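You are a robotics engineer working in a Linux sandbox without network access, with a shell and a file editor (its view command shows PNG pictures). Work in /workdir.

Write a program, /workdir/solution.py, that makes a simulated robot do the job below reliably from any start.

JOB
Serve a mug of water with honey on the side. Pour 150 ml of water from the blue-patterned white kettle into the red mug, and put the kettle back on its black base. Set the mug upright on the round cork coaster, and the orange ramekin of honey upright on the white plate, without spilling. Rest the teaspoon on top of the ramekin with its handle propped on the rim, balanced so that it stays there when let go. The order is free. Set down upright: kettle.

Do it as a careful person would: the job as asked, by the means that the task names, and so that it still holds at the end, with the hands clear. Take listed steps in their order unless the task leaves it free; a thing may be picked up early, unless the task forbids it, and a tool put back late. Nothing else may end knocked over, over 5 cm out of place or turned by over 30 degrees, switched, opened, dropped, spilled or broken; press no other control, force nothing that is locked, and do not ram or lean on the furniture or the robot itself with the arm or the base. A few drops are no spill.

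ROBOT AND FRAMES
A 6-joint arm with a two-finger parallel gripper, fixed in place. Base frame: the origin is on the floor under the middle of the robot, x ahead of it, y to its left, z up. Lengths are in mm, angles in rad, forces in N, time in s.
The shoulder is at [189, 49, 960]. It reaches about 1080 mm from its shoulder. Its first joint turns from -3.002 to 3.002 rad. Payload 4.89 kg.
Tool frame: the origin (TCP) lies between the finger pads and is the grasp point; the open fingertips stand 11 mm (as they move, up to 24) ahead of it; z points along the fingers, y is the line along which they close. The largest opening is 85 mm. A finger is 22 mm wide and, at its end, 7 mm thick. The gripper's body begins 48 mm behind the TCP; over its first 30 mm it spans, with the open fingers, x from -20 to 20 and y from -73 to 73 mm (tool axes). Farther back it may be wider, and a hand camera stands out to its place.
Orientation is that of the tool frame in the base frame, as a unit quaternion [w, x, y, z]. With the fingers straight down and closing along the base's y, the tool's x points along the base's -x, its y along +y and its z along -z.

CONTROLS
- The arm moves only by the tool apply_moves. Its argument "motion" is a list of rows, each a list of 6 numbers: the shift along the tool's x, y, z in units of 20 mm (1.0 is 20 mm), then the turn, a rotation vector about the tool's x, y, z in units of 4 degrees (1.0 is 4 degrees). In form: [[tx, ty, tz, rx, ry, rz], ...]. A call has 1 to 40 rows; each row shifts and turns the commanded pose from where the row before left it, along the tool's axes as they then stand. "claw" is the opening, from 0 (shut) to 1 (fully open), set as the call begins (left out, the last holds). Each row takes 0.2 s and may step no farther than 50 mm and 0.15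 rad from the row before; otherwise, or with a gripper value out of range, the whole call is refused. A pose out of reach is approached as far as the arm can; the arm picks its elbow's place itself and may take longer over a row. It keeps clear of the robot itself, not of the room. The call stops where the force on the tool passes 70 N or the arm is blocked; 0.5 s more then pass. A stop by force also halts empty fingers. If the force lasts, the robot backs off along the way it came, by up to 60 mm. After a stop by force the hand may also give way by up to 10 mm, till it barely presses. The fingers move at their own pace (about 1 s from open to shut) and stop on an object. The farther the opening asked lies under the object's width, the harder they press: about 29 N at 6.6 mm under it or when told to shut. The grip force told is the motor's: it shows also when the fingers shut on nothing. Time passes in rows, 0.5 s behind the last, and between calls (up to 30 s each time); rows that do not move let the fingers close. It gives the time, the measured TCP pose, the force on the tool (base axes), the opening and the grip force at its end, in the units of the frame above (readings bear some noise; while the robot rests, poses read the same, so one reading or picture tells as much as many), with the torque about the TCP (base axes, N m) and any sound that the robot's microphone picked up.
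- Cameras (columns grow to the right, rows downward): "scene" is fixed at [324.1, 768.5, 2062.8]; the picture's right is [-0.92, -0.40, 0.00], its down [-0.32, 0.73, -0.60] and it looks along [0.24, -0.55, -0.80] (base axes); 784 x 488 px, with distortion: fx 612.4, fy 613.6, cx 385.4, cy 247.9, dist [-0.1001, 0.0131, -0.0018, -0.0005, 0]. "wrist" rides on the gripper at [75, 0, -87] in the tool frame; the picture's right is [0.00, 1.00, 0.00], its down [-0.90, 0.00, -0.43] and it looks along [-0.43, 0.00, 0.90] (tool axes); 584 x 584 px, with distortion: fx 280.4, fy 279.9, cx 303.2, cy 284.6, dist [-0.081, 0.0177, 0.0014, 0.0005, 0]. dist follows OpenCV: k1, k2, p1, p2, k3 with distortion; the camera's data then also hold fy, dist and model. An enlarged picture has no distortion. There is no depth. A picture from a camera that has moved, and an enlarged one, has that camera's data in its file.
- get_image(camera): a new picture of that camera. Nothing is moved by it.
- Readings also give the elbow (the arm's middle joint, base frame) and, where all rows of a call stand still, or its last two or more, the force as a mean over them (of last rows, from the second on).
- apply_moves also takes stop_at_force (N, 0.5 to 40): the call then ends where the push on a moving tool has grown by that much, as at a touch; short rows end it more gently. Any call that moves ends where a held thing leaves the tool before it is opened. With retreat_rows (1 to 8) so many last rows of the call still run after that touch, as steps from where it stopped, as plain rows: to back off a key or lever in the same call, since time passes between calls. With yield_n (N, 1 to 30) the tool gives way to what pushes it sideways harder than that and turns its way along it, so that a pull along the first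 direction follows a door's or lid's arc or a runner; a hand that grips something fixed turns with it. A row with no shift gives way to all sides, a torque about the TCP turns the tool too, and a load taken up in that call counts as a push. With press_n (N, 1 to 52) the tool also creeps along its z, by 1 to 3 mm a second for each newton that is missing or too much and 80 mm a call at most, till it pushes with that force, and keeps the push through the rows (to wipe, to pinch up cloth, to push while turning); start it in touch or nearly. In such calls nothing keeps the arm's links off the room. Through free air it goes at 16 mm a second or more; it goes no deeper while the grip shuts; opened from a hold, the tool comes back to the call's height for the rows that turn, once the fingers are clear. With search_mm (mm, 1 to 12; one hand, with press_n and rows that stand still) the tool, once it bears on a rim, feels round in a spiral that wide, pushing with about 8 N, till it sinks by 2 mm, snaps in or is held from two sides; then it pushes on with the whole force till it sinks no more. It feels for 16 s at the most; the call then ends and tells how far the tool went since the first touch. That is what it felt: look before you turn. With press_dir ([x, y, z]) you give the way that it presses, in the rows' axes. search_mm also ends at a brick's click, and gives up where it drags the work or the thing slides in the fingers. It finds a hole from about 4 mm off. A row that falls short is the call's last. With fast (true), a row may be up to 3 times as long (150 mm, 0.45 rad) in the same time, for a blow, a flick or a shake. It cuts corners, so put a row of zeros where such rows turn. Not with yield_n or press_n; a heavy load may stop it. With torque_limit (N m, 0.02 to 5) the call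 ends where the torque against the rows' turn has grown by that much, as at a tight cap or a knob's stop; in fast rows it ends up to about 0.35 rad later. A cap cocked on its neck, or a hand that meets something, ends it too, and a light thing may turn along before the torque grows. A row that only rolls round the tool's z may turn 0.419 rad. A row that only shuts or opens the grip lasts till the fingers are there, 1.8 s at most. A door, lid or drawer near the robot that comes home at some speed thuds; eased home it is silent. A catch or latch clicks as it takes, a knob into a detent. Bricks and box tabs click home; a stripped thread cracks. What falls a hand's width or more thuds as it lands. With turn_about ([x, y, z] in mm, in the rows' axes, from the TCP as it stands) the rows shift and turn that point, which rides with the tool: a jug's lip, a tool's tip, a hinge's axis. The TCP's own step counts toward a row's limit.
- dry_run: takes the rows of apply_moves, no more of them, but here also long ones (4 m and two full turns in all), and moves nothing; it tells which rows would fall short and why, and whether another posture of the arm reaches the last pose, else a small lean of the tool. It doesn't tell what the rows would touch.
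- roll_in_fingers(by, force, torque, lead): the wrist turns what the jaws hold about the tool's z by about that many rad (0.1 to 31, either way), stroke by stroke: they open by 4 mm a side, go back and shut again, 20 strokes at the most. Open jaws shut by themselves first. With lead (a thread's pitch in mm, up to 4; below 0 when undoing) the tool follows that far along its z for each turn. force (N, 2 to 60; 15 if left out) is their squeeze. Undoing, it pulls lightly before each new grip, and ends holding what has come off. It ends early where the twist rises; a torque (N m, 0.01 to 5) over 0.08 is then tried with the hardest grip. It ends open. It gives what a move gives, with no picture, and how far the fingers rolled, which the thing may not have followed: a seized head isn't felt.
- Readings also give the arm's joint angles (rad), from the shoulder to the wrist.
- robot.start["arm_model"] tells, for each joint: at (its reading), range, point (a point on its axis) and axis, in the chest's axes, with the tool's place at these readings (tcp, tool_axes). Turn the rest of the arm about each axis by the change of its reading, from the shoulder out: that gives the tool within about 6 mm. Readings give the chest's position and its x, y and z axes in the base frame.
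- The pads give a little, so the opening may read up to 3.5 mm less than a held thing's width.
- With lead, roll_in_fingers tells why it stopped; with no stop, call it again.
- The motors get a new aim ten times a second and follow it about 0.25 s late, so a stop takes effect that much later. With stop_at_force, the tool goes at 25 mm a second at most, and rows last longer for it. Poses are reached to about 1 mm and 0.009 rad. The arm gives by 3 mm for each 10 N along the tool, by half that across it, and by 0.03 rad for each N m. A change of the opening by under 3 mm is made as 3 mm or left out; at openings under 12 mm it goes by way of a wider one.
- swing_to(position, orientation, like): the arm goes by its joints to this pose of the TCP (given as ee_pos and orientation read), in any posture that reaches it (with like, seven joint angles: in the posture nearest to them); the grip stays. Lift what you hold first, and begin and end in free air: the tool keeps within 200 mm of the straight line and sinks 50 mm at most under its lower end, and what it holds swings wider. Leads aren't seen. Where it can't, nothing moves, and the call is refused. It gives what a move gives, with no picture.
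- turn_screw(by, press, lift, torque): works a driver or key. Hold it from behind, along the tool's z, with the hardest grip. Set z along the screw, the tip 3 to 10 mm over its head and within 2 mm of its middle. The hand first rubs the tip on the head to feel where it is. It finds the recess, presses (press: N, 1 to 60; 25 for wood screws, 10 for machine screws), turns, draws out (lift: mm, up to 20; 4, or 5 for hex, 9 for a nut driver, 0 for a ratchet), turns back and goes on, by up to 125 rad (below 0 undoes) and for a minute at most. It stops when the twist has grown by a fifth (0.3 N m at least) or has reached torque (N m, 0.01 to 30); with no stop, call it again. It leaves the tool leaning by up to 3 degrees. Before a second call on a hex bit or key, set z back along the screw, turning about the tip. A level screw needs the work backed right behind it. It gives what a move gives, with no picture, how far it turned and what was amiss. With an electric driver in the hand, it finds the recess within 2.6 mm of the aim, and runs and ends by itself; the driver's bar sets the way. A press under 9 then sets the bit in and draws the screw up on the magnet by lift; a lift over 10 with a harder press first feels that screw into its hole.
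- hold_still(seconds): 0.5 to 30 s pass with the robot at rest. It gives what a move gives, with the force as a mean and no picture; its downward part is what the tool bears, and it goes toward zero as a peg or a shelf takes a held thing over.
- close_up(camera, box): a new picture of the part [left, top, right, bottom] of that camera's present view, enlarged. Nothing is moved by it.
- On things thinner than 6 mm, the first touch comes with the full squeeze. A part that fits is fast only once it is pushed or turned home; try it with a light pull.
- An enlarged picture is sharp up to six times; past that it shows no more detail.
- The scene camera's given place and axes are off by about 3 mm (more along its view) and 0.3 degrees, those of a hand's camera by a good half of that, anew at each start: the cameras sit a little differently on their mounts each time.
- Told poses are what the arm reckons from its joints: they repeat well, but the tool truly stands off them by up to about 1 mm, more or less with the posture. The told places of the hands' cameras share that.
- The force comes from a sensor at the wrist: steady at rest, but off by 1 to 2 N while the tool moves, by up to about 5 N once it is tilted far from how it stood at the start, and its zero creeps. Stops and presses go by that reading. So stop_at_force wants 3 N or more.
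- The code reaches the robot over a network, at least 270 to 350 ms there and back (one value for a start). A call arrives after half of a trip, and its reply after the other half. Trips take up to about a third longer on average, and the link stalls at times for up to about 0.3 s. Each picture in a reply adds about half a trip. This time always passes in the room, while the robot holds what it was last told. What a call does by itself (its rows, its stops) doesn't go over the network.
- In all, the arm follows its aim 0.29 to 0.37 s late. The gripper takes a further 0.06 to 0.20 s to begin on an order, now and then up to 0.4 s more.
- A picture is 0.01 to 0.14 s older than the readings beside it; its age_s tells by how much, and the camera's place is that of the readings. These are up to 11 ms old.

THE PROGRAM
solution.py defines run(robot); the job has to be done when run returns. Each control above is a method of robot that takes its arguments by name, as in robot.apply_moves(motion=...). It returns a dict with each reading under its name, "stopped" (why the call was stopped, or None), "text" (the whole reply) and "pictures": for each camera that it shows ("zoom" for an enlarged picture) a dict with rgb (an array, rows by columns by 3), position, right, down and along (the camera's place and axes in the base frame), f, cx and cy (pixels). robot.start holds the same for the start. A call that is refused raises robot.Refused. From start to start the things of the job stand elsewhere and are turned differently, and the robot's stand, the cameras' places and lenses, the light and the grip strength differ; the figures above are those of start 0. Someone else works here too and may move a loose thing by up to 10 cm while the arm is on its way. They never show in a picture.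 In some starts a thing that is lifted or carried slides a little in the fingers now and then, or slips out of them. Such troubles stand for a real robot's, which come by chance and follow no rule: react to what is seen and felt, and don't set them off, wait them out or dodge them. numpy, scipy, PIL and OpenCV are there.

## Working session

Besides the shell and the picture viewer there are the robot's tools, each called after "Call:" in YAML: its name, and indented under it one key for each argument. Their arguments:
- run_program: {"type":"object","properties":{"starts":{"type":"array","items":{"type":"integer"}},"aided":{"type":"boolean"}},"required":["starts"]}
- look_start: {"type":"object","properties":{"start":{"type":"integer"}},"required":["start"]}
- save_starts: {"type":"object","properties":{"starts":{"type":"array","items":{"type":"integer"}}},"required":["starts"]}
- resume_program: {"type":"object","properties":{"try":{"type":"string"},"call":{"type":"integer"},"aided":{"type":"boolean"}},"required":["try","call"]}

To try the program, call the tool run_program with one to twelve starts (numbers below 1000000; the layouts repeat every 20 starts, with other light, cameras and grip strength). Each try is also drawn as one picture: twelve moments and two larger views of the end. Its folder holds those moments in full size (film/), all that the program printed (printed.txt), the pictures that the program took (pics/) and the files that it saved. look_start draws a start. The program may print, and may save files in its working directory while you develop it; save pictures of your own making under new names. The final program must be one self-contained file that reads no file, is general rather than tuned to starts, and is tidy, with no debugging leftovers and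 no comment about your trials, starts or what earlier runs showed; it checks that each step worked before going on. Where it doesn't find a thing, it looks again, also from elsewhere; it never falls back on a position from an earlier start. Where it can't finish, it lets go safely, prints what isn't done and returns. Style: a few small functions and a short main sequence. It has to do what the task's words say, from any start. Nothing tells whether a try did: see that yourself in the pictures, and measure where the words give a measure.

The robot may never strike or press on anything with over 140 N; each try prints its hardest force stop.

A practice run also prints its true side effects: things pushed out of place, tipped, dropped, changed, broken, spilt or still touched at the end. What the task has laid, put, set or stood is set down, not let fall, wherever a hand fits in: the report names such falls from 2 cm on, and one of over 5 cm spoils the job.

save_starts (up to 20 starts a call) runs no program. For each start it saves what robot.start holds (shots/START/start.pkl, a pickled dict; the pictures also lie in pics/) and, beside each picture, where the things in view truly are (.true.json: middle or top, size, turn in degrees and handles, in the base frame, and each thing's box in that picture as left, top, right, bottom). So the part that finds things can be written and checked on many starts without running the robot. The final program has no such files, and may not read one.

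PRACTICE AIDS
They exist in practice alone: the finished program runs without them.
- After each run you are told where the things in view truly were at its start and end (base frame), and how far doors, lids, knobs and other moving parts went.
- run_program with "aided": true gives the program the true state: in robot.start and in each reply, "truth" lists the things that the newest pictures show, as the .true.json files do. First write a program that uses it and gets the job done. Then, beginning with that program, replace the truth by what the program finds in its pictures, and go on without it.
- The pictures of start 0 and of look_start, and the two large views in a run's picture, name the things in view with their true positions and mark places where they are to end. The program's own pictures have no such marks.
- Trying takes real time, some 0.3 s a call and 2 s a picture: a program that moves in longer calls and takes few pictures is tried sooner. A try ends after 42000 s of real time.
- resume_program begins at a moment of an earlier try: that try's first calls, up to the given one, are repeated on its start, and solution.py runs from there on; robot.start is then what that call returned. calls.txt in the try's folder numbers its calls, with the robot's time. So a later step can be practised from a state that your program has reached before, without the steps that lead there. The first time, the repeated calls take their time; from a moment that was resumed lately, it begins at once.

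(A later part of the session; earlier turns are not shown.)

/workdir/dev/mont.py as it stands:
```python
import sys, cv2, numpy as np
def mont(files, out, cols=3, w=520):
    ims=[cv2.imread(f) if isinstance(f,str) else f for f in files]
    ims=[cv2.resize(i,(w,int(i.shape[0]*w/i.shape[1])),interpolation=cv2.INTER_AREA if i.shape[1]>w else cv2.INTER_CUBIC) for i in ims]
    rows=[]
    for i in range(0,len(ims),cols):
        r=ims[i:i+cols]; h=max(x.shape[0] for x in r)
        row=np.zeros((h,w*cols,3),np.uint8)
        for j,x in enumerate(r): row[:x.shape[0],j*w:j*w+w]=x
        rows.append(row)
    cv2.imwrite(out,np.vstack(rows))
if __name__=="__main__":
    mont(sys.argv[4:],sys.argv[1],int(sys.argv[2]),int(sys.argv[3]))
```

Call:
run_program:
  starts: [0,6,8,9]
  aided: true

```text
start 0: the program ran to its end; ended at 226 s after 125 calls; force stops 0; side effects: teaspoon lies in ramekin, not on its rim; kettle is still touched; picture: runs/008_start0/film.png
truly, at the start (base frame, mm): ceramic kettle middle [1028.0, -40.0, 1020.0], turned -143.0 degrees; mug middle [597.0, 351.0, 962.0], turned 81.0 degrees; cork coaster middle [509.0, 55.0, 918.0], turned 27.0 degrees; ramekin middle [555.0, -141.0, 936.0], turned -142.0 degrees; side plate middle [594.0, -349.0, 927.0], turned 59.0 degrees; teaspoon middle [453.0, -101.0, 919.0], turned 147.0 degrees; faucet spout middle [358.0, -722.0, 1248.0], turned to 0.0 degrees (shut -35.0, open 70.0)
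truly, at the end (base frame, mm): ceramic kettle middle [563.0, 159.0, 1076.0], turned -99.0 degrees; mug middle [597.0, 351.0, 962.0], turned 81.0 degrees; kettle base top [1034.0, -35.0, 932.0], turned -135.0 degrees; cork coaster middle [509.0, 55.0, 918.0], turned 27.0 degrees; ramekin middle [555.0, -141.0, 936.0], turned -142.0 degrees; side plate middle [594.0, -349.0, 927.0], turned 59.0 degrees; teaspoon middle [453.0, -101.0, 919.0], turned 147.0 degrees; kettle lid middle [574.0, 217.0, 1148.0], turned to -0.0 degrees (shut 0.0, open 82.0); cake fork middle [431.0, 177.0, 919.0], turned -45.0 degrees
truly, parts that move: faucet spout turns from -35 (shut) to 70 (open) degrees: 0 at the start, 0 to 0 on the way, 0 at the end; kettle lid turns from 0 (shut) to 82 (open) degrees: -0 at the start, -0 to -0 on the way, -0 at the end
[0.84, 1.97, -14.99] [-0.51, 0.03, -0.3] 52.5 1.3 []
58 162.0 roll 90.43 pitch -3.0 [0.84, 1.97, -14.98] [-0.5, 0.02, -0.24] 52.5 1.1 []
59 165.1 roll 91.72 pitch -2.9 [1.1, 2.1, -15.05] [-0.47, -0.01, -0.29] 52.5 0.9 []
59 166.9 roll 91.72 pitch -2.9 [1.12, 2.12, -15.05] [-0.47, -0.02, -0.29] 52.5 1.3 []
59 168.7 roll 91.72 pitch -2.9 [1.12, 2.13, -15.06] [-0.47, 0.05, -0.31] 52.5 0.8 []
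60 171.8 roll 92.40 pitch -3.2 [1.14, 2.24, -15.02] [-0.45, -0.01, -0.32] 52.5 1.4 []
60 173.6 roll 92.40 pitch -3.2 [1.11, 2.25, -15.02] [-0.45, -0.01, -0.26] 52.5 1.1 []
60 175.4 roll 92.40 pitch -3.2 [1.08, 2.25, -14.99] [-0.45, 0.04, -0.32] 52.5 1.6 []
61 178.5 roll 93.60 pitch -3.1 [0.72, 1.98, -15.01] [-0.42, 0.01, -0.25] 52.2 0.3 []
61 180.3 roll 93.60 pitch -3.1 [0.75, 1.98, -14.99] [-0.41, 0.06, -0.22] 52.2 0.6 []
61 182.1 roll 93.60 pitch -3.1 [0.81, 2.0, -15.04] [-0.41, 0.05, -0.28] 52.2 0.3 []
62 185.1 roll 94.54 pitch -2.6 [1.21, 2.07, -15.25] [-0.41, -0.04, -0.35] 52.2 0.8 []
62 186.9 roll 94.54 pitch -2.6 [1.21, 2.09, -15.25] [-0.41, -0.01, -0.33] 52.2 0.3 []
62 188.8 roll 94.54 pitch -2.6 [1.22, 2.06, -15.28] [-0.41, -0.05, -0.26] 52.2 0.3 []
63 191.8 roll 95.42 pitch -3.4 [1.13, 2.13, -14.88] [-0.39, 0.09, -0.33] 52.2 0.8 []
63 193.6 roll 95.42 pitch -3.4 [1.09, 2.14, -14.89] [-0.41, 0.03, -0.28] 52.2 1.1 []
63 195.4 roll 95.42 pitch -3.4 [1.1, 2.17, -14.91] [-0.4, 0.02, -0.29] 52.2 0.2 []
64 198.5 roll 96.67 pitch -2.7 [1.02, 2.17, -14.97] [-0.41, 0.04, -0.27] 52.2 0.5 []
64 200.3 roll 96.67 pitch -2.7 [1.02, 2.21, -15.0] [-0.4, 0.06, -0.29] 52.2 0.6 []
64 202.2 roll 96.67 pitch -2.7 [0.99, 2.26, -14.97] [-0.39, 0.08, -0.24] 52.2 0.9 []
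65 205.2 roll 97.59 pitch -3.1 [0.79, 2.27, -14.96] [-0.4, 0.01, -0.28] 52.2 1.4 []
65 207.0 roll 97.59 pitch -3.1 [0.84, 2.27, -14.99] [-0.4, -0.01, -0.27] 52.2 0.6 []
65 208.8 roll 97.59 pitch -3.1 [0.84, 2.29, -15.0] [-0.4, -0.02, -0.27] 52.2 0.6 []
66 211.9 roll 98.27 pitch -3.3 [1.21, 2.21, -15.11] [-0.4, 0.01, -0.26] 52.2 1.0 []
66 213.7 roll 98.27 pitch -3.3 [1.24, 2.25, -15.1] [-0.41, 0.0, -0.26] 52.2 0.9 []
66 215.5 roll 98.27 pitch -3.3 [1.25, 2.18, -15.08] [-0.41, -0.01, -0.32] 52.2 0.8 []
66 217.3 roll 98.27 pitch -3.3 [1.26, 2.25, -15.08] [-0.4, 0.03, -0.3] 52.2 1.1 []
      tilt 62.1/62 dyaw -1.3 {'phi': 36.2, 's': -122.1, 'z': 1031.5, 'd': -7.7}
30 224.4 roll 67.33 pitch -2.9 [1.02, 2.9, -14.74] [-1.08, 0.15, -0.42] 52.9 2.4 []
      tilt 36.4/36 dyaw -1.1 {'phi': 30.9, 's': -120.0, 'z': 1030.9, 'd': -8.4}

start 6: the program ran to its end; ended at 252 s after 142 calls; force stops 0; side effects: kettle tipped; spilled 134 ml or g; teaspoon lies in ramekin, not on its rim; something was spilt; picture: runs/008_start6/film.png
truly, at the start (base frame, mm): ceramic kettle middle [1064.0, -75.0, 1020.0], turned -143.0 degrees; mug middle [769.0, 303.0, 962.0], turned 124.0 degrees; cork coaster middle [622.0, -8.0, 918.0], turned -134.0 degrees; ramekin middle [774.0, -165.0, 936.0], turned 145.0 degrees; side plate middle [628.0, -359.0, 927.0], turned 60.0 degrees; teaspoon middle [448.0, -266.0, 919.0], turned -136.0 degrees; cake fork middle [467.0, 142.0, 919.0], turned -45.0 degrees
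truly, at the end (base frame, mm): ceramic kettle middle [842.0, 24.0, 1016.0], turned -132.0 degrees; mug middle [769.0, 303.0, 962.0], turned 124.0 degrees; kettle base top [1069.0, -71.0, 932.0], turned -135.0 degrees; cork coaster middle [622.0, -8.0, 918.0], turned -134.0 degrees; ramekin middle [774.0, -165.0, 936.0], turned 145.0 degrees; side plate middle [628.0, -359.0, 927.0], turned 60.0 degrees; teaspoon middle [448.0, -266.0, 919.0], turned -136.0 degrees; kettle lid middle [932.0, 25.0, 1036.0], turned to -0.0 degrees (shut 0.0, open 82.0); kettle switch middle [795.0, -66.0, 934.0], turned to -0.0 degrees (shut 0.0, open 14.0); cake fork middle [467.0, 142.0, 919.0], turned -45.0 degrees; kettle base plug middle [1124.0, 177.0, 1100.0], turned -45.0 degrees; kettle base middle [1069.0, -71.0, 926.0], turned -143.0 degrees; kettle base cord middle [1113.0, 114.0, 952.0]
truly, parts that move: kettle lid turns from 0 (shut) to 82 (open) degrees: -0 at the start, -0 to -0 on the way, -0 at the end; kettle switch turns from 0 (shut) to 14 (open) degrees: -0 at the start, -0 to -0 on the way, -0 at the end
1.86, -13.93] [-0.29, 0.26, 0.31] 52.8 0.3 []
58 187.3 roll 90.90 pitch -2.9 [0.02, -1.86, -13.94] [-0.28, 0.28, 0.3] 52.8 0.4 []
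59 190.3 roll 91.87 pitch -2.8 [-0.42, -1.33, -14.2] [-0.3, 0.2, 0.27] 52.8 0.0 []
59 192.2 roll 91.87 pitch -2.8 [-0.4, -1.31, -14.18] [-0.29, 0.23, 0.28] 52.8 0.5 []
59 194.0 roll 91.87 pitch -2.8 [-0.42, -1.3, -14.22] [-0.29, 0.24, 0.24] 52.8 0.3 []
60 197.0 roll 92.88 pitch -3.2 [-1.0, -1.63, -14.06] [-0.26, 0.24, 0.32] 52.8 0.4 []
60 198.8 roll 92.80 pitch -3.2 [-0.98, -1.6, -14.1] [-0.25, 0.24, 0.32] 52.8 0.2 []
60 200.7 roll 92.88 pitch -3.2 [-1.01, -1.63, -14.1] [-0.25, 0.26, 0.35] 52.8 0.0 []
61 203.7 roll 93.76 pitch -2.9 [-0.28, -1.48, -13.89] [-0.29, 0.25, 0.29] 52.8 0.9 []
61 205.5 roll 93.84 pitch -2.9 [-0.29, -1.43, -13.88] [-0.29, 0.22, 0.3] 52.8 0.0 []
61 207.3 roll 93.76 pitch -2.9 [-0.32, -1.43, -13.88] [-0.29, 0.24, 0.23] 52.8 0.1 []
62 210.3 roll 94.93 pitch -3.2 [-0.07, -1.69, -14.37] [-0.29, 0.23, 0.29] 52.8 0.2 []
62 212.2 roll 94.93 pitch -3.2 [-0.1, -1.69, -14.38] [-0.3, 0.18, 0.29] 52.8 0.3 []
62 214.0 roll 94.93 pitch -3.2 [-0.11, -1.67, -14.38] [-0.29, 0.2, 0.3] 52.8 0.2 []
63 217.0 roll 96.03 pitch -3.0 [-0.06, -1.4, -13.77] [-0.25, 0.3, 0.24] 53.1 0.5 []
63 218.9 roll 96.03 pitch -3.0 [-0.04, -1.41, -13.74] [-0.24, 0.32, 0.26] 53.1 0.8 []
63 220.7 roll 96.03 pitch -3.0 [-0.03, -1.4, -13.71] [-0.24, 0.33, 0.23] 52.8 0.6 []
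64 223.7 roll 97.01 pitch -2.8 [-0.09, -1.42, -14.61] [-0.28, 0.16, 0.29] 53.1 0.7 []
64 225.5 roll 97.01 pitch -2.8 [-0.08, -1.39, -14.61] [-0.28, 0.17, 0.29] 53.1 0.6 []
64 227.4 roll 97.01 pitch -2.8 [-0.06, -1.38, -14.64] [-0.28, 0.15, 0.27] 53.1 0.4 []
65 230.4 roll 97.68 pitch -3.0 [-0.02, -1.72, -13.73] [-0.27, 0.25, 0.3] 53.1 0.8 []
65 232.2 roll 97.68 pitch -3.0 [-0.03, -1.72, -13.74] [-0.26, 0.3, 0.32] 53.1 0.8 []
65 234.1 roll 97.68 pitch -3.0 [0.0, -1.74, -13.74] [-0.26, 0.32, 0.37] 53.1 0.4 []
66 237.0 roll 99.06 pitch -3.0 [-0.2, -1.33, -14.3] [-0.31, 0.22, 0.25] 53.1 1.0 []
66 238.9 roll 99.06 pitch -3.0 [-0.19, -1.32, -14.31] [-0.31, 0.17, 0.29] 53.1 0.9 []
66 240.7 roll 99.06 pitch -2.9 [-0.19, -1.33, -14.31] [-0.31, 0.19, 0.26] 53.1 0.6 []
66 242.6 roll 99.06 pitch -3.0 [-0.21, -1.31, -14.32] [-0.3, 0.22, 0.26] 53.1 0.9 []
      tilt 63.4/63 dyaw 9.6 {'phi': 35.6, 's': -123.2, 'z': 1028.2, 'd': -3.1}
30 250.4 roll 64.72 pitch -2.7 [-0.17, -1.15, -0.44] [0.13, 0.13, 0.24] 52.5 0.0 []
      tilt 62.1/75 dyaw -2.7 {'phi': 2.6, 's': -130.9, 'z': 1075.7, 'd': -110.4}

start 8: the program ran to its end; ended at 123 s after 67 calls; force stops 0; side effects: teaspoon lies in ramekin, not on its rim; kettle is still touched; picture: runs/008_start8/film.png
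truly, at the start (base frame, mm): ceramic kettle middle [1028.0, -39.0, 1020.0], turned -143.0 degrees; mug middle [671.0, 312.0, 962.0], turned 156.0 degrees; cork coaster middle [554.0, 20.0, 918.0], turned -28.0 degrees; ramekin middle [672.0, -182.0, 936.0], turned 54.0 degrees; side plate middle [652.0, -414.0, 927.0], turned -107.0 degrees; teaspoon middle [484.0, -200.0, 919.0], turned -155.0 degrees; cake fork middle [431.0, 177.0, 919.0], turned -45.0 degrees
truly, at the end (base frame, mm): ceramic kettle middle [657.0, 135.0, 1078.0], turned -99.0 degrees; mug middle [671.0, 312.0, 962.0], turned 156.0 degrees; kettle base top [1034.0, -35.0, 932.0], turned -135.0 degrees; cork coaster middle [554.0, 20.0, 918.0], turned -28.0 degrees; ramekin middle [672.0, -182.0, 936.0], turned 54.0 degrees; side plate middle [652.0, -414.0, 927.0], turned -107.0 degrees; teaspoon middle [484.0, -200.0, 919.0], turned -155.0 degrees; kettle lid middle [667.0, 191.0, 1151.0], turned to -0.0 degrees (shut 0.0, open 82.0); kettle switch middle [759.0, 113.0, 999.0], turned to -0.0 degrees (shut 0.0, open 14.0); cake fork middle [431.0, 177.0, 919.0], turned -45.0 degrees
truly, parts that move: kettle lid turns from 0 (shut) to 82 (open) degrees: -0 at the start, -0 to -0 on the way, -0 at the end; kettle switch turns from 0 (shut) to 14 (open) degrees: -0 at the start, -0 to -0 on the way, -0 at the end; sink light switch turns from 0 (shut) to 40 (open) degrees: 40 at the start, 40 to 40 on the way, 40 at the end
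itch -3.1 [2.75, -0.86, -15.4] [-0.87, 0.17, -0.03] 52.8 1.8 []
44 54.6 roll 78.21 pitch -3.2 [2.62, -0.63, -15.64] [-0.83, 0.1, -0.09] 52.8 1.9 []
      tilt 47.0/47 dyaw -1.7 {'phi': 31.2, 's': -119.4, 'z': 1030.8, 'd': -9.3}
46 58.3 roll 77.19 pitch -2.8 [3.05, -0.79, -15.75] [-0.85, 0.07, -0.04] 52.8 2.0 []
48 61.5 roll 78.88 pitch -3.2 [2.69, -0.7, -15.41] [-0.8, 0.11, -0.07] 52.8 2.0 []
50 64.7 roll 80.96 pitch -2.8 [3.07, -1.12, -15.75] [-0.74, 0.06, -0.01] 52.8 3.0 []
52 67.9 roll 83.27 pitch -3.0 [2.89, -1.0, -15.51] [-0.68, 0.07, -0.02] 52.8 2.4 []
      tilt 52.4/52 dyaw -2.2 {'phi': 30.9, 's': -119.5, 'z': 1030.7, 'd': -8.8}
54 71.4 roll 84.62 pitch -2.8 [2.98, -1.17, -15.59] [-0.64, 0.04, 0.02] 52.8 1.8 []
56 74.7 roll 87.00 pitch -2.9 [2.79, -0.89, -15.29] [-0.57, 0.1, -0.07] 52.8 2.7 []
58 77.9 roll 88.95 pitch -2.9 [2.49, -0.48, -15.46] [-0.52, 0.06, -0.09] 52.8 2.6 []
60 81.0 roll 90.64 pitch -2.8 [3.13, -1.32, -15.81] [-0.47, 0.0, 0.03] 52.8 2.3 []
      tilt 59.3/59 dyaw -2.2 {'phi': 31.4, 's': -119.3, 'z': 1031.3, 'd': -8.7}
62 84.8 roll 93.37 pitch -3.0 [3.01, -0.8, -15.27] [-0.39, 0.09, -0.06] 52.4 0.7 []
64 88.0 roll 95.39 pitch -3.1 [2.65, -0.86, -15.91] [-0.38, -0.04, -0.04] 52.4 0.7 []
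64 90.5 roll 95.39 pitch -3.1 [2.67, -0.88, -15.89] [-0.38, -0.03, -0.05] 52.4 0.9 []
64 92.3 roll 95.39 pitch -3.1 [2.69, -0.83, -15.9] [-0.38, -0.01, -0.04] 52.4 0.7 []
64 94.2 roll 95.39 pitch -3.1 [2.7, -0.78, -15.88] [-0.38, -0.03, -0.06] 52.4 0.5 []
64 96.1 roll 95.39 pitch -3.1 [2.67, -0.79, -15.9] [-0.37, -0.02, -0.05] 52.4 0.3 []
64 98.0 roll 95.39 pitch -3.1 [2.68, -0.8, -15.89] [-0.37, -0.02, -0.09] 52.4 1.0 []
65 101.7 roll 96.46 pitch -3.0 [2.99, -0.5, -15.33] [-0.38, 0.03, -0.08] 52.4 0.8 []
65 103.5 roll 96.46 pitch -3.0 [2.98, -0.48, -15.32] [-0.37, 0.06, -0.1] 52.4 0.7 []
65 105.4 roll 96.46 pitch -3.0 [2.99, -0.45, -15.36] [-0.36, 0.08, -0.1] 52.4 0.2 []
66 108.4 roll 97.11 pitch -3.1 [2.86, -0.76, -15.3] [-0.37, 0.08, -0.08] 52.4 0.7 []
66 110.4 roll 97.11 pitch -3.1 [2.89, -0.68, -15.33] [-0.38, 0.07, -0.09] 52.4 0.8 []
66 112.3 roll 97.11 pitch -3.1 [2.85, -0.71, -15.35] [-0.37, 0.07, -0.06] 52.4 0.9 []
66 114.1 roll 97.11 pitch -3.1 [2.89, -0.75, -15.36] [-0.37, 0.05, -0.06] 52.4 0.5 []
      tilt 62.3/62 dyaw -2.8 {'phi': 34.8, 's': -121.0, 'z': 1031.0, 'd': -9.3}
30 121.3 roll 66.15 pitch -2.8 [2.88, -0.18, -15.2] [-1.12, 0.19, -0.13] 52.8 2.3 []
      tilt 35.1/35 dyaw -1.4 {'phi': 31.1, 's': -119.4, 'z': 1030.7, 'd': -8.9}

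start 9: the program ran to its end; ended at 120 s after 67 calls; force stops 0; side effects: kettle tipped; teaspoon lies in ramekin, not on its rim; kettle is still touched; picture: runs/008_start9/film.png
truly, at the start (base frame, mm): ceramic kettle middle [1099.0, -39.0, 1020.0], turned -143.0 degrees; mug middle [685.0, 375.0, 962.0], turned -44.0 degrees; cork coaster middle [710.0, 89.0, 918.0], turned 6.0 degrees; ramekin middle [776.0, -33.0, 936.0], turned -15.0 degrees; side plate middle [746.0, -340.0, 927.0], turned -122.0 degrees; teaspoon middle [627.0, -129.0, 919.0], turned 45.0 degrees
truly, at the end (base frame, mm): ceramic kettle middle [640.0, 212.0, 1074.0], turned -99.0 degrees; mug middle [685.0, 375.0, 962.0], turned -44.0 degrees; kettle base top [1104.0, -35.0, 932.0], turned -135.0 degrees; cork coaster middle [710.0, 89.0, 918.0], turned 6.0 degrees; ramekin middle [776.0, -33.0, 936.0], turned -15.0 degrees; side plate middle [746.0, -340.0, 927.0], turned -122.0 degrees; teaspoon middle [627.0, -129.0, 919.0], turned 45.0 degrees; kettle lid middle [651.0, 272.0, 1144.0], turned to -0.0 degrees (shut 0.0, open 82.0); kettle switch middle [741.0, 185.0, 997.0], turned to -0.0 degrees (shut 0.0, open 14.0); cake fork middle [502.0, 177.0, 919.0], turned -45.0 degrees
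truly, parts that move: kettle lid turns from 0 (shut) to 82 (open) degrees: -0 at the start, -0 to -0 on the way, -0 at the end; kettle switch turns from 0 (shut) to 14 (open) degrees: -0 at the start, -0 to -0 on the way, -0 at the end
07, -2.2, -17.38] [-1.02, -0.14, 0.31] 52.7 15.1 []
44 52.6 roll 81.61 pitch -3.7 [-0.42, -2.17, -17.55] [-0.87, -0.13, 0.3] 52.7 2.3 []
      tilt 47.4/47 dyaw -1.7 {'phi': 34.2, 's': -120.1, 'z': 1036.1, 'd': -9.7}
46 56.1 roll 80.24 pitch -2.9 [0.09, -2.01, -17.59] [-0.93, -0.11, 0.24] 52.7 2.4 []
48 59.3 roll 82.13 pitch -3.2 [0.16, -2.01, -17.78] [-0.84, -0.21, 0.24] 52.7 2.2 []
50 62.5 roll 84.08 pitch -3.0 [-0.17, -2.03, -18.06] [-0.81, -0.23, 0.29] 52.7 2.3 []
52 65.7 roll 85.87 pitch -3.0 [0.13, -1.83, -17.53] [-0.72, -0.13, 0.24] 52.7 2.0 []
      tilt 51.7/52 dyaw -1.1 {'phi': 34.2, 's': -120.0, 'z': 1036.0, 'd': -8.9}
54 69.4 roll 88.31 pitch -3.1 [-0.22, -2.22, -18.17] [-0.69, -0.3, 0.33] 52.7 2.8 []
56 72.6 roll 89.98 pitch -2.6 [0.1, -2.74, -17.63] [-0.63, -0.19, 0.37] 52.7 2.3 []
58 75.8 roll 91.98 pitch -3.1 [-0.35, -2.42, -17.6] [-0.57, -0.26, 0.35] 52.7 2.3 []
60 79.0 roll 94.00 pitch -3.1 [-0.25, -2.61, -17.39] [-0.5, -0.19, 0.32] 52.4 1.4 []
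      tilt 59.3/59 dyaw -2.2 {'phi': 34.8, 's': -119.5, 'z': 1036.1, 'd': -9.2}
62 82.7 roll 96.46 pitch -3.0 [-0.34, -2.67, -17.89] [-0.49, -0.25, 0.34] 52.4 0.8 []
64 85.9 roll 98.79 pitch -2.7 [0.03, -2.65, -17.92] [-0.49, -0.3, 0.35] 52.4 0.8 []
64 88.2 roll 98.79 pitch -2.7 [0.02, -2.68, -17.9] [-0.48, -0.28, 0.39] 52.4 1.0 []
64 90.1 roll 98.79 pitch -2.7 [0.05, -2.61, -17.91] [-0.49, -0.26, 0.37] 52.4 1.3 []
64 91.9 roll 98.79 pitch -2.7 [0.05, -2.64, -17.95] [-0.48, -0.3, 0.38] 52.4 1.0 []
64 93.8 roll 98.79 pitch -2.7 [0.1, -2.61, -17.98] [-0.49, -0.27, 0.36] 52.4 1.2 []
64 95.6 roll 98.79 pitch -2.7 [0.08, -2.68, -17.95] [-0.48, -0.25, 0.37] 52.4 0.9 []
65 99.1 roll 99.55 pitch -3.1 [-0.1, -2.48, -17.96] [-0.5, -0.25, 0.31] 52.4 1.0 []
65 101.0 roll 99.55 pitch -3.1 [-0.09, -2.45, -17.95] [-0.49, -0.25, 0.3] 52.4 1.3 []
65 102.8 roll 99.55 pitch -3.1 [-0.05, -2.44, -17.95] [-0.51, -0.29, 0.32] 52.4 1.6 []
66 105.8 roll 100.79 pitch -3.1 [0.25, -1.94, -17.74] [-0.48, -0.16, 0.29] 52.4 1.4 []
66 107.7 roll 100.79 pitch -3.1 [0.41, -2.06, -17.45] [-0.48, -0.2, 0.26] 52.4 1.4 []
66 109.5 roll 100.79 pitch -3.1 [0.36, -2.06, -17.46] [-0.48, -0.18, 0.28] 52.4 1.6 []
66 111.3 roll 100.79 pitch -3.1 [0.41, -2.09, -17.43] [-0.47, -0.18, 0.32] 52.4 1.0 []
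      tilt 59.7/60 dyaw -2.3 {'phi': 41.1, 's': -122.7, 'z': 1037.2, 'd': -9.6}
30 118.5 roll 72.20 pitch -2.9 [-0.05, -2.02, -17.15] [-1.09, -0.05, 0.29] 53.3 3.1 []
      tilt 38.7/38 dyaw -0.5 {'phi': 33.5, 's': -119.5, 'z': 1035.7, 'd': -9.0}
```

```bash
cd /workdir; ls runs
```

```text
002_start0
003_start0
004_start0
005_start0
006_start0
007_start0
008_start0
008_start6
008_start8
008_start9
```

```bash
cd /workdir; for s in 0 6 8 9; do echo == $s; head -12 runs/008_start$s/printed.txt | cut -c1-130; done; grep -A1 -B1 tilt runs/008_start6/printed.txt | cut -c1-130| tail -22;  python3 dev/mont.py tmp/a.png 3 520 runs/008_start0/pics/*zoom.png runs/008_start6/pics/*zoom.png runs/008_start9/pics/*zoom.png
```

```text
== 0
in 14.6 roll 51.91 pitch -3.1 [2.19, 1.86, -0.2] [-0.11, -0.01, -0.33] 52.5 0.1 []
up 20.7 roll 30.58 pitch -2.8 [2.44, 1.54, -14.57] [-0.97, 1.4, -0.38] 53.6 17.1 []
      tilt -1.8/2 dyaw 0.5 {'phi': 32.4, 's': -119.9, 'z': 1034.7, 'd': -7.3}
0 32.8 roll 32.44 pitch -3.1 [1.41, 2.32, -14.88] [-1.63, 0.25, -0.35] 53.6 17.0 []
      tilt -0.3/0 dyaw -0.6 {'phi': 32.8, 's': -119.5, 'z': 1035.1, 'd': -8.1}
30 39.7 roll 61.85 pitch -2.5 [1.37, 2.28, -15.31] [-1.23, 0.08, -0.32] 53.6 16.3 []
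      tilt 29.0/29 dyaw -1.3 {'phi': 32.9, 's': -119.1, 'z': 1034.6, 'd': -7.9}
38 44.6 roll 71.41 pitch -3.4 [1.19, 2.09, -15.11] [-1.0, 0.09, -0.29] 53.3 16.1 []
40 47.9 roll 73.19 pitch -3.1 [1.22, 2.09, -15.44] [-1.0, 0.02, -0.24] 53.3 15.3 []
42 53.5 roll 77.98 pitch -3.2 [1.22, 2.28, -15.06] [-0.85, 0.14, -0.28] 51.1 10.9 []
44 56.9 roll 78.49 pitch -3.5 [1.21, 2.19, -14.97] [-0.86, 0.11, -0.35] 51.1 10.6 []
      tilt 45.9/46 dyaw -0.8 {'phi': 32.6, 's': -119.9, 'z': 1032.2, 'd': -8.1}
== 6
in 12.9 roll 51.93 pitch -3.1 [0.59, -0.67, 1.7] [0.24, 0.2, 0.07] 52.5 0.1 []
up 19.0 roll 30.19 pitch -3.2 [0.64, -1.45, -13.18] [-0.72, 1.6, 0.13] 53.9 19.8 []
      tilt -1.9/2 dyaw 0.2 {'phi': 32.0, 's': -119.0, 'z': 1034.6, 'd': -8.3}
0 29.9 roll 32.03 pitch -2.9 [-0.18, -0.94, -13.66] [-1.5, 0.5, 0.24] 53.6 19.6 []
      tilt -0.4/1 dyaw -1.2 {'phi': 32.4, 's': -118.0, 'z': 1034.9, 'd': -7.9}
30 37.8 roll 61.24 pitch -3.0 [-0.11, -1.07, -13.17] [-1.12, 0.52, 0.24] 53.6 19.1 []
      tilt 28.4/28 dyaw -1.7 {'phi': 32.9, 's': -118.6, 'z': 1035.0, 'd': -8.0}
38 43.0 roll 73.14 pitch -3.3 [-0.55, -0.99, -12.59] [-0.87, 0.37, 0.16] 60.0 12.2 []
38 45.3 roll 73.33 pitch -3.7 [-0.28, -1.19, -8.69] [-0.8, 0.41, 0.17] 61.2 0.0 []
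38 47.2 roll 72.91 pitch -3.5 [-0.39, -1.05, -8.35] [-0.87, 0.42, 0.22] 52.8 12.6 []
38 49.0 roll 73.16 pitch -3.5 [-0.19, -1.01, -8.32] [-1.05, 0.58, 0.07] 49.9 0.1 []
38 50.9 roll 72.85 pitch -3.8 [-0.31, -0.99, -9.3] [-0.76, 0.47, 0.24] 51.9 11.2 []
== 8
in 13.8 roll 52.27 pitch -3.2 [2.79, -0.77, 1.56] [0.17, 0.05, -0.36] 52.4 0.1 []
up 20.3 roll 29.67 pitch -3.1 [3.21, -0.79, -13.14] [-0.73, 1.52, -0.4] 53.2 20.9 []
      tilt -3.3/4 dyaw 0.7 {'phi': 32.9, 's': -120.1, 'z': 1035.3, 'd': -8.3}
0 31.6 roll 32.64 pitch -3.6 [2.93, -0.89, -15.38] [-1.62, 0.37, 0.0] 53.2 19.8 []
      tilt -0.9/1 dyaw 2.3 {'phi': 33.5, 's': -119.5, 'z': 1035.9, 'd': -8.7}
30 39.4 roll 63.05 pitch -2.6 [3.18, -0.93, -15.41] [-1.22, 0.18, -0.03] 53.2 20.1 []
      tilt 29.1/29 dyaw -1.9 {'phi': 34.0, 's': -119.3, 'z': 1035.7, 'd': -9.3}
38 44.8 roll 76.38 pitch -3.6 [2.96, -0.93, -15.41] [-0.88, 0.15, -0.04] 52.8 1.9 []
40 48.0 roll 74.01 pitch -2.8 [3.06, -0.58, -15.63] [-0.92, 0.13, -0.09] 52.8 2.5 []
42 51.3 roll 75.76 pitch -3.1 [2.75, -0.86, -15.4] [-0.87, 0.17, -0.03] 52.8 1.8 []
44 54.6 roll 78.21 pitch -3.2 [2.62, -0.63, -15.64] [-0.83, 0.1, -0.09] 52.8 1.9 []
      tilt 47.0/47 dyaw -1.7 {'phi': 31.2, 's': -119.4, 'z': 1030.8, 'd': -9.3}
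== 9
in 14.4 roll 51.83 pitch -2.8 [-0.49, -1.81, -3.15] [-0.32, -0.26, 0.19] 52.4 0.0 []
up 19.2 roll 36.01 pitch -3.0 [1.84, -0.54, -6.15] [-0.37, -0.19, 0.28] 52.1 0.0 []
      tilt 0.1/0 dyaw 1.1 {'phi': 35.9, 's': -120.5, 'z': 1035.0, 'd': -9.2}
0 30.7 roll 34.30 pitch -1.1 [-0.43, -2.14, -17.5] [-1.79, -0.01, 0.31] 53.6 17.1 []
      tilt 0.1/1 dyaw -2.5 {'phi': 34.2, 's': -118.5, 'z': 1037.5, 'd': -8.8}
30 37.4 roll 63.24 pitch -2.7 [-0.4, -2.4, -17.59] [-1.36, -0.07, 0.36] 53.6 17.5 []
      tilt 28.6/29 dyaw -1.3 {'phi': 34.6, 's': -119.4, 'z': 1037.3, 'd': -8.9}
38 41.9 roll 73.12 pitch -3.2 [-0.38, -1.59, -17.83] [-1.12, -0.17, 0.24] 53.3 16.3 []
40 44.9 roll 74.67 pitch -3.0 [-0.45, -2.3, -17.5] [-1.07, -0.08, 0.34] 53.3 16.3 []
42 48.1 roll 76.89 pitch -3.0 [0.07, -2.2, -17.38] [-1.02, -0.14, 0.31] 52.7 15.1 []
44 52.6 roll 81.61 pitch -3.7 [-0.42, -2.17, -17.55] [-0.87, -0.13, 0.3] 52.7 2.3 []
      tilt 47.4/47 dyaw -1.7 {'phi': 34.2, 's': -120.1, 'z': 1036.1, 'd': -9.7}
up 19.0 roll 30.19 pitch -3.2 [0.64, -1.45, -13.18] [-0.72, 1.6, 0.13] 53.9 19.8 []
      tilt -1.9/2 dyaw 0.2 {'phi': 32.0, 's': -119.0, 'z': 1034.6, 'd': -8.3}
0 29.9 roll 32.03 pitch -2.9 [-0.18, -0.94, -13.66] [-1.5, 0.5, 0.24] 53.6 19.6 []
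      tilt -0.4/1 dyaw -1.2 {'phi': 32.4, 's': -118.0, 'z': 1034.9, 'd': -7.9}
30 37.8 roll 61.24 pitch -3.0 [-0.11, -1.07, -13.17] [-1.12, 0.52, 0.24] 53.6 19.1 []
      tilt 28.4/28 dyaw -1.7 {'phi': 32.9, 's': -118.6, 'z': 1035.0, 'd': -8.0}
38 43.0 roll 73.14 pitch -3.3 [-0.55, -0.99, -12.59] [-0.87, 0.37, 0.16] 60.0 12.2 []
--
66 242.6 roll 99.06 pitch -3.0 [-0.21, -1.31, -14.32] [-0.3, 0.22, 0.26] 53.1 0.9 []
      tilt 63.4/63 dyaw 9.6 {'phi': 35.6, 's': -123.2, 'z': 1028.2, 'd': -3.1}
30 250.4 roll 64.72 pitch -2.7 [-0.17, -1.15, -0.44] [0.13, 0.13, 0.24] 52.5 0.0 []
      tilt 62.1/75 dyaw -2.7 {'phi': 2.6, 's': -130.9, 'z': 1075.7, 'd': -110.4}
```

View /workdir/tmp/a.png

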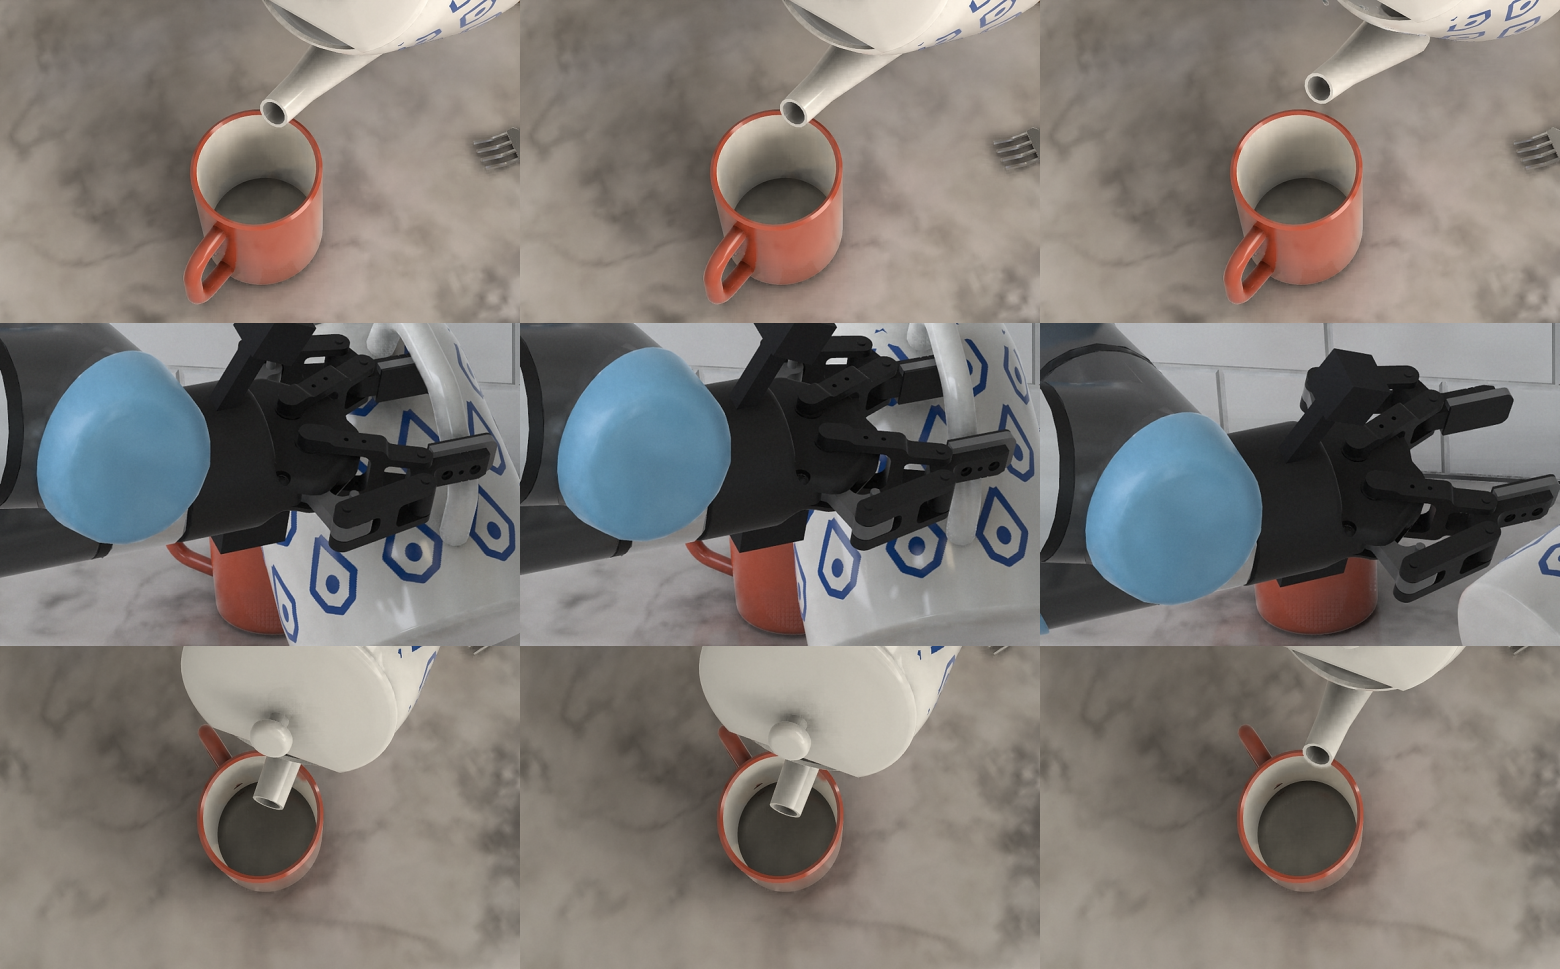

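```bash
cd /workdir; sed -n 8,40p runs/008_start6/printed.txt | cut -c1-120; python3 dev/mont.py tmp/a.png 4 390 $(ls runs/008_start6/pics/*wrist.png | tail -n +2) runs/008_start6/film/0[3-9]* runs/008_start6/film/1*
```

```text
38 43.0 roll 73.14 pitch -3.3 [-0.55, -0.99, -12.59] [-0.87, 0.37, 0.16] 60.0 12.2 []
38 45.3 roll 73.33 pitch -3.7 [-0.28, -1.19, -8.69] [-0.8, 0.41, 0.17] 61.2 0.0 []
38 47.2 roll 72.91 pitch -3.5 [-0.39, -1.05, -8.35] [-0.87, 0.42, 0.22] 52.8 12.6 []
38 49.0 roll 73.16 pitch -3.5 [-0.19, -1.01, -8.32] [-1.05, 0.58, 0.07] 49.9 0.1 []
38 50.9 roll 72.85 pitch -3.8 [-0.31, -0.99, -9.3] [-0.76, 0.47, 0.24] 51.9 11.2 []
38 52.8 roll 72.92 pitch -3.7 [-0.07, -1.02, -13.93] [-0.76, 0.46, 0.27] 51.9 11.2 []
39 56.4 roll 74.76 pitch -3.9 [0.11, -0.96, -13.98] [-0.73, 0.45, 0.19] 51.9 10.8 []
39 58.2 roll 74.76 pitch -3.9 [0.11, -1.0, -13.98] [-0.73, 0.43, 0.26] 51.9 10.8 []
39 60.1 roll 74.76 pitch -3.9 [0.07, -1.0, -13.97] [-0.74, 0.46, 0.18] 51.9 10.2 []
40 63.0 roll 72.88 pitch -3.1 [-0.63, -0.57, -14.27] [-0.82, 0.38, 0.14] 51.6 10.2 []
40 64.9 roll 72.88 pitch -3.1 [-0.62, -0.56, -14.25] [-0.81, 0.44, 0.12] 51.6 10.4 []
40 66.8 roll 72.88 pitch -3.1 [-0.64, -0.56, -14.25] [-0.8, 0.41, 0.14] 51.6 9.6 []
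41 69.7 roll 73.69 pitch -3.0 [-0.2, -0.94, -14.09] [-0.79, 0.43, 0.26] 51.6 10.3 []
41 71.6 roll 73.69 pitch -3.0 [-0.21, -0.95, -14.1] [-0.78, 0.44, 0.2] 51.6 10.4 []
41 73.4 roll 73.69 pitch -3.0 [-0.23, -0.91, -14.12] [-0.78, 0.46, 0.2] 51.6 9.8 []
42 76.4 roll 74.99 pitch -2.8 [-0.01, -1.45, -14.05] [-0.75, 0.42, 0.26] 51.6 9.8 []
42 78.3 roll 74.99 pitch -2.8 [0.04, -1.47, -14.04] [-0.74, 0.42, 0.27] 51.6 10.0 []
42 80.1 roll 74.99 pitch -2.8 [0.05, -1.48, -14.04] [-0.74, 0.42, 0.28] 51.6 10.1 []
43 83.1 roll 76.07 pitch -2.9 [-0.23, -1.43, -13.81] [-0.68, 0.43, 0.23] 51.6 10.2 []
43 85.0 roll 76.07 pitch -2.9 [-0.28, -1.44, -13.77] [-0.68, 0.44, 0.26] 51.6 9.8 []
43 86.8 roll 76.07 pitch -2.9 [-0.28, -1.43, -13.81] [-0.68, 0.44, 0.25] 51.6 10.6 []
44 89.8 roll 76.71 pitch -3.0 [-0.62, -1.48, -13.8] [-0.67, 0.47, 0.33] 51.6 9.8 []
44 91.6 roll 76.72 pitch -3.0 [-0.59, -1.49, -13.81] [-0.67, 0.47, 0.31] 51.6 10.3 []
44 93.5 roll 76.72 pitch -3.0 [-0.61, -1.53, -13.8] [-0.68, 0.47, 0.3] 51.6 10.4 []
45 96.5 roll 77.81 pitch -3.2 [-0.28, -1.05, -13.88] [-0.68, 0.42, 0.2] 51.6 10.0 []
45 98.3 roll 77.81 pitch -3.2 [-0.28, -1.02, -13.9] [-0.68, 0.43, 0.22] 51.6 10.3 []
45 100.2 roll 77.81 pitch -3.2 [-0.28, -1.01, -13.89] [-0.69, 0.39, 0.24] 51.6 9.8 []
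46 103.1 roll 78.94 pitch -3.0 [-0.65, -1.84, -13.52] [-0.62, 0.46, 0.33] 51.6 9.6 []
46 105.0 roll 79.02 pitch -3.0 [-0.66, -1.85, -13.52] [-0.63, 0.48, 0.34] 51.6 9.2 []
46 106.8 roll 79.02 pitch -3.0 [-0.65, -1.87, -13.51] [-0.63, 0.46, 0.34] 51.6 9.8 []
47 109.8 roll 79.84 pitch -3.1 [-0.1, -1.51, -13.97] [-0.62, 0.39, 0.28] 51.3 9.2 []
47 111.7 roll 79.84 pitch -3.1 [-0.13, -1.47, -13.95] [-0.63, 0.41, 0.26] 51.3 9.8 []
47 113.5 roll 79.84 pitch -3.1 [-0.13, -1.48, -13.93] [-0.63, 0.39, 0.24] 51.3 8.9 []
```

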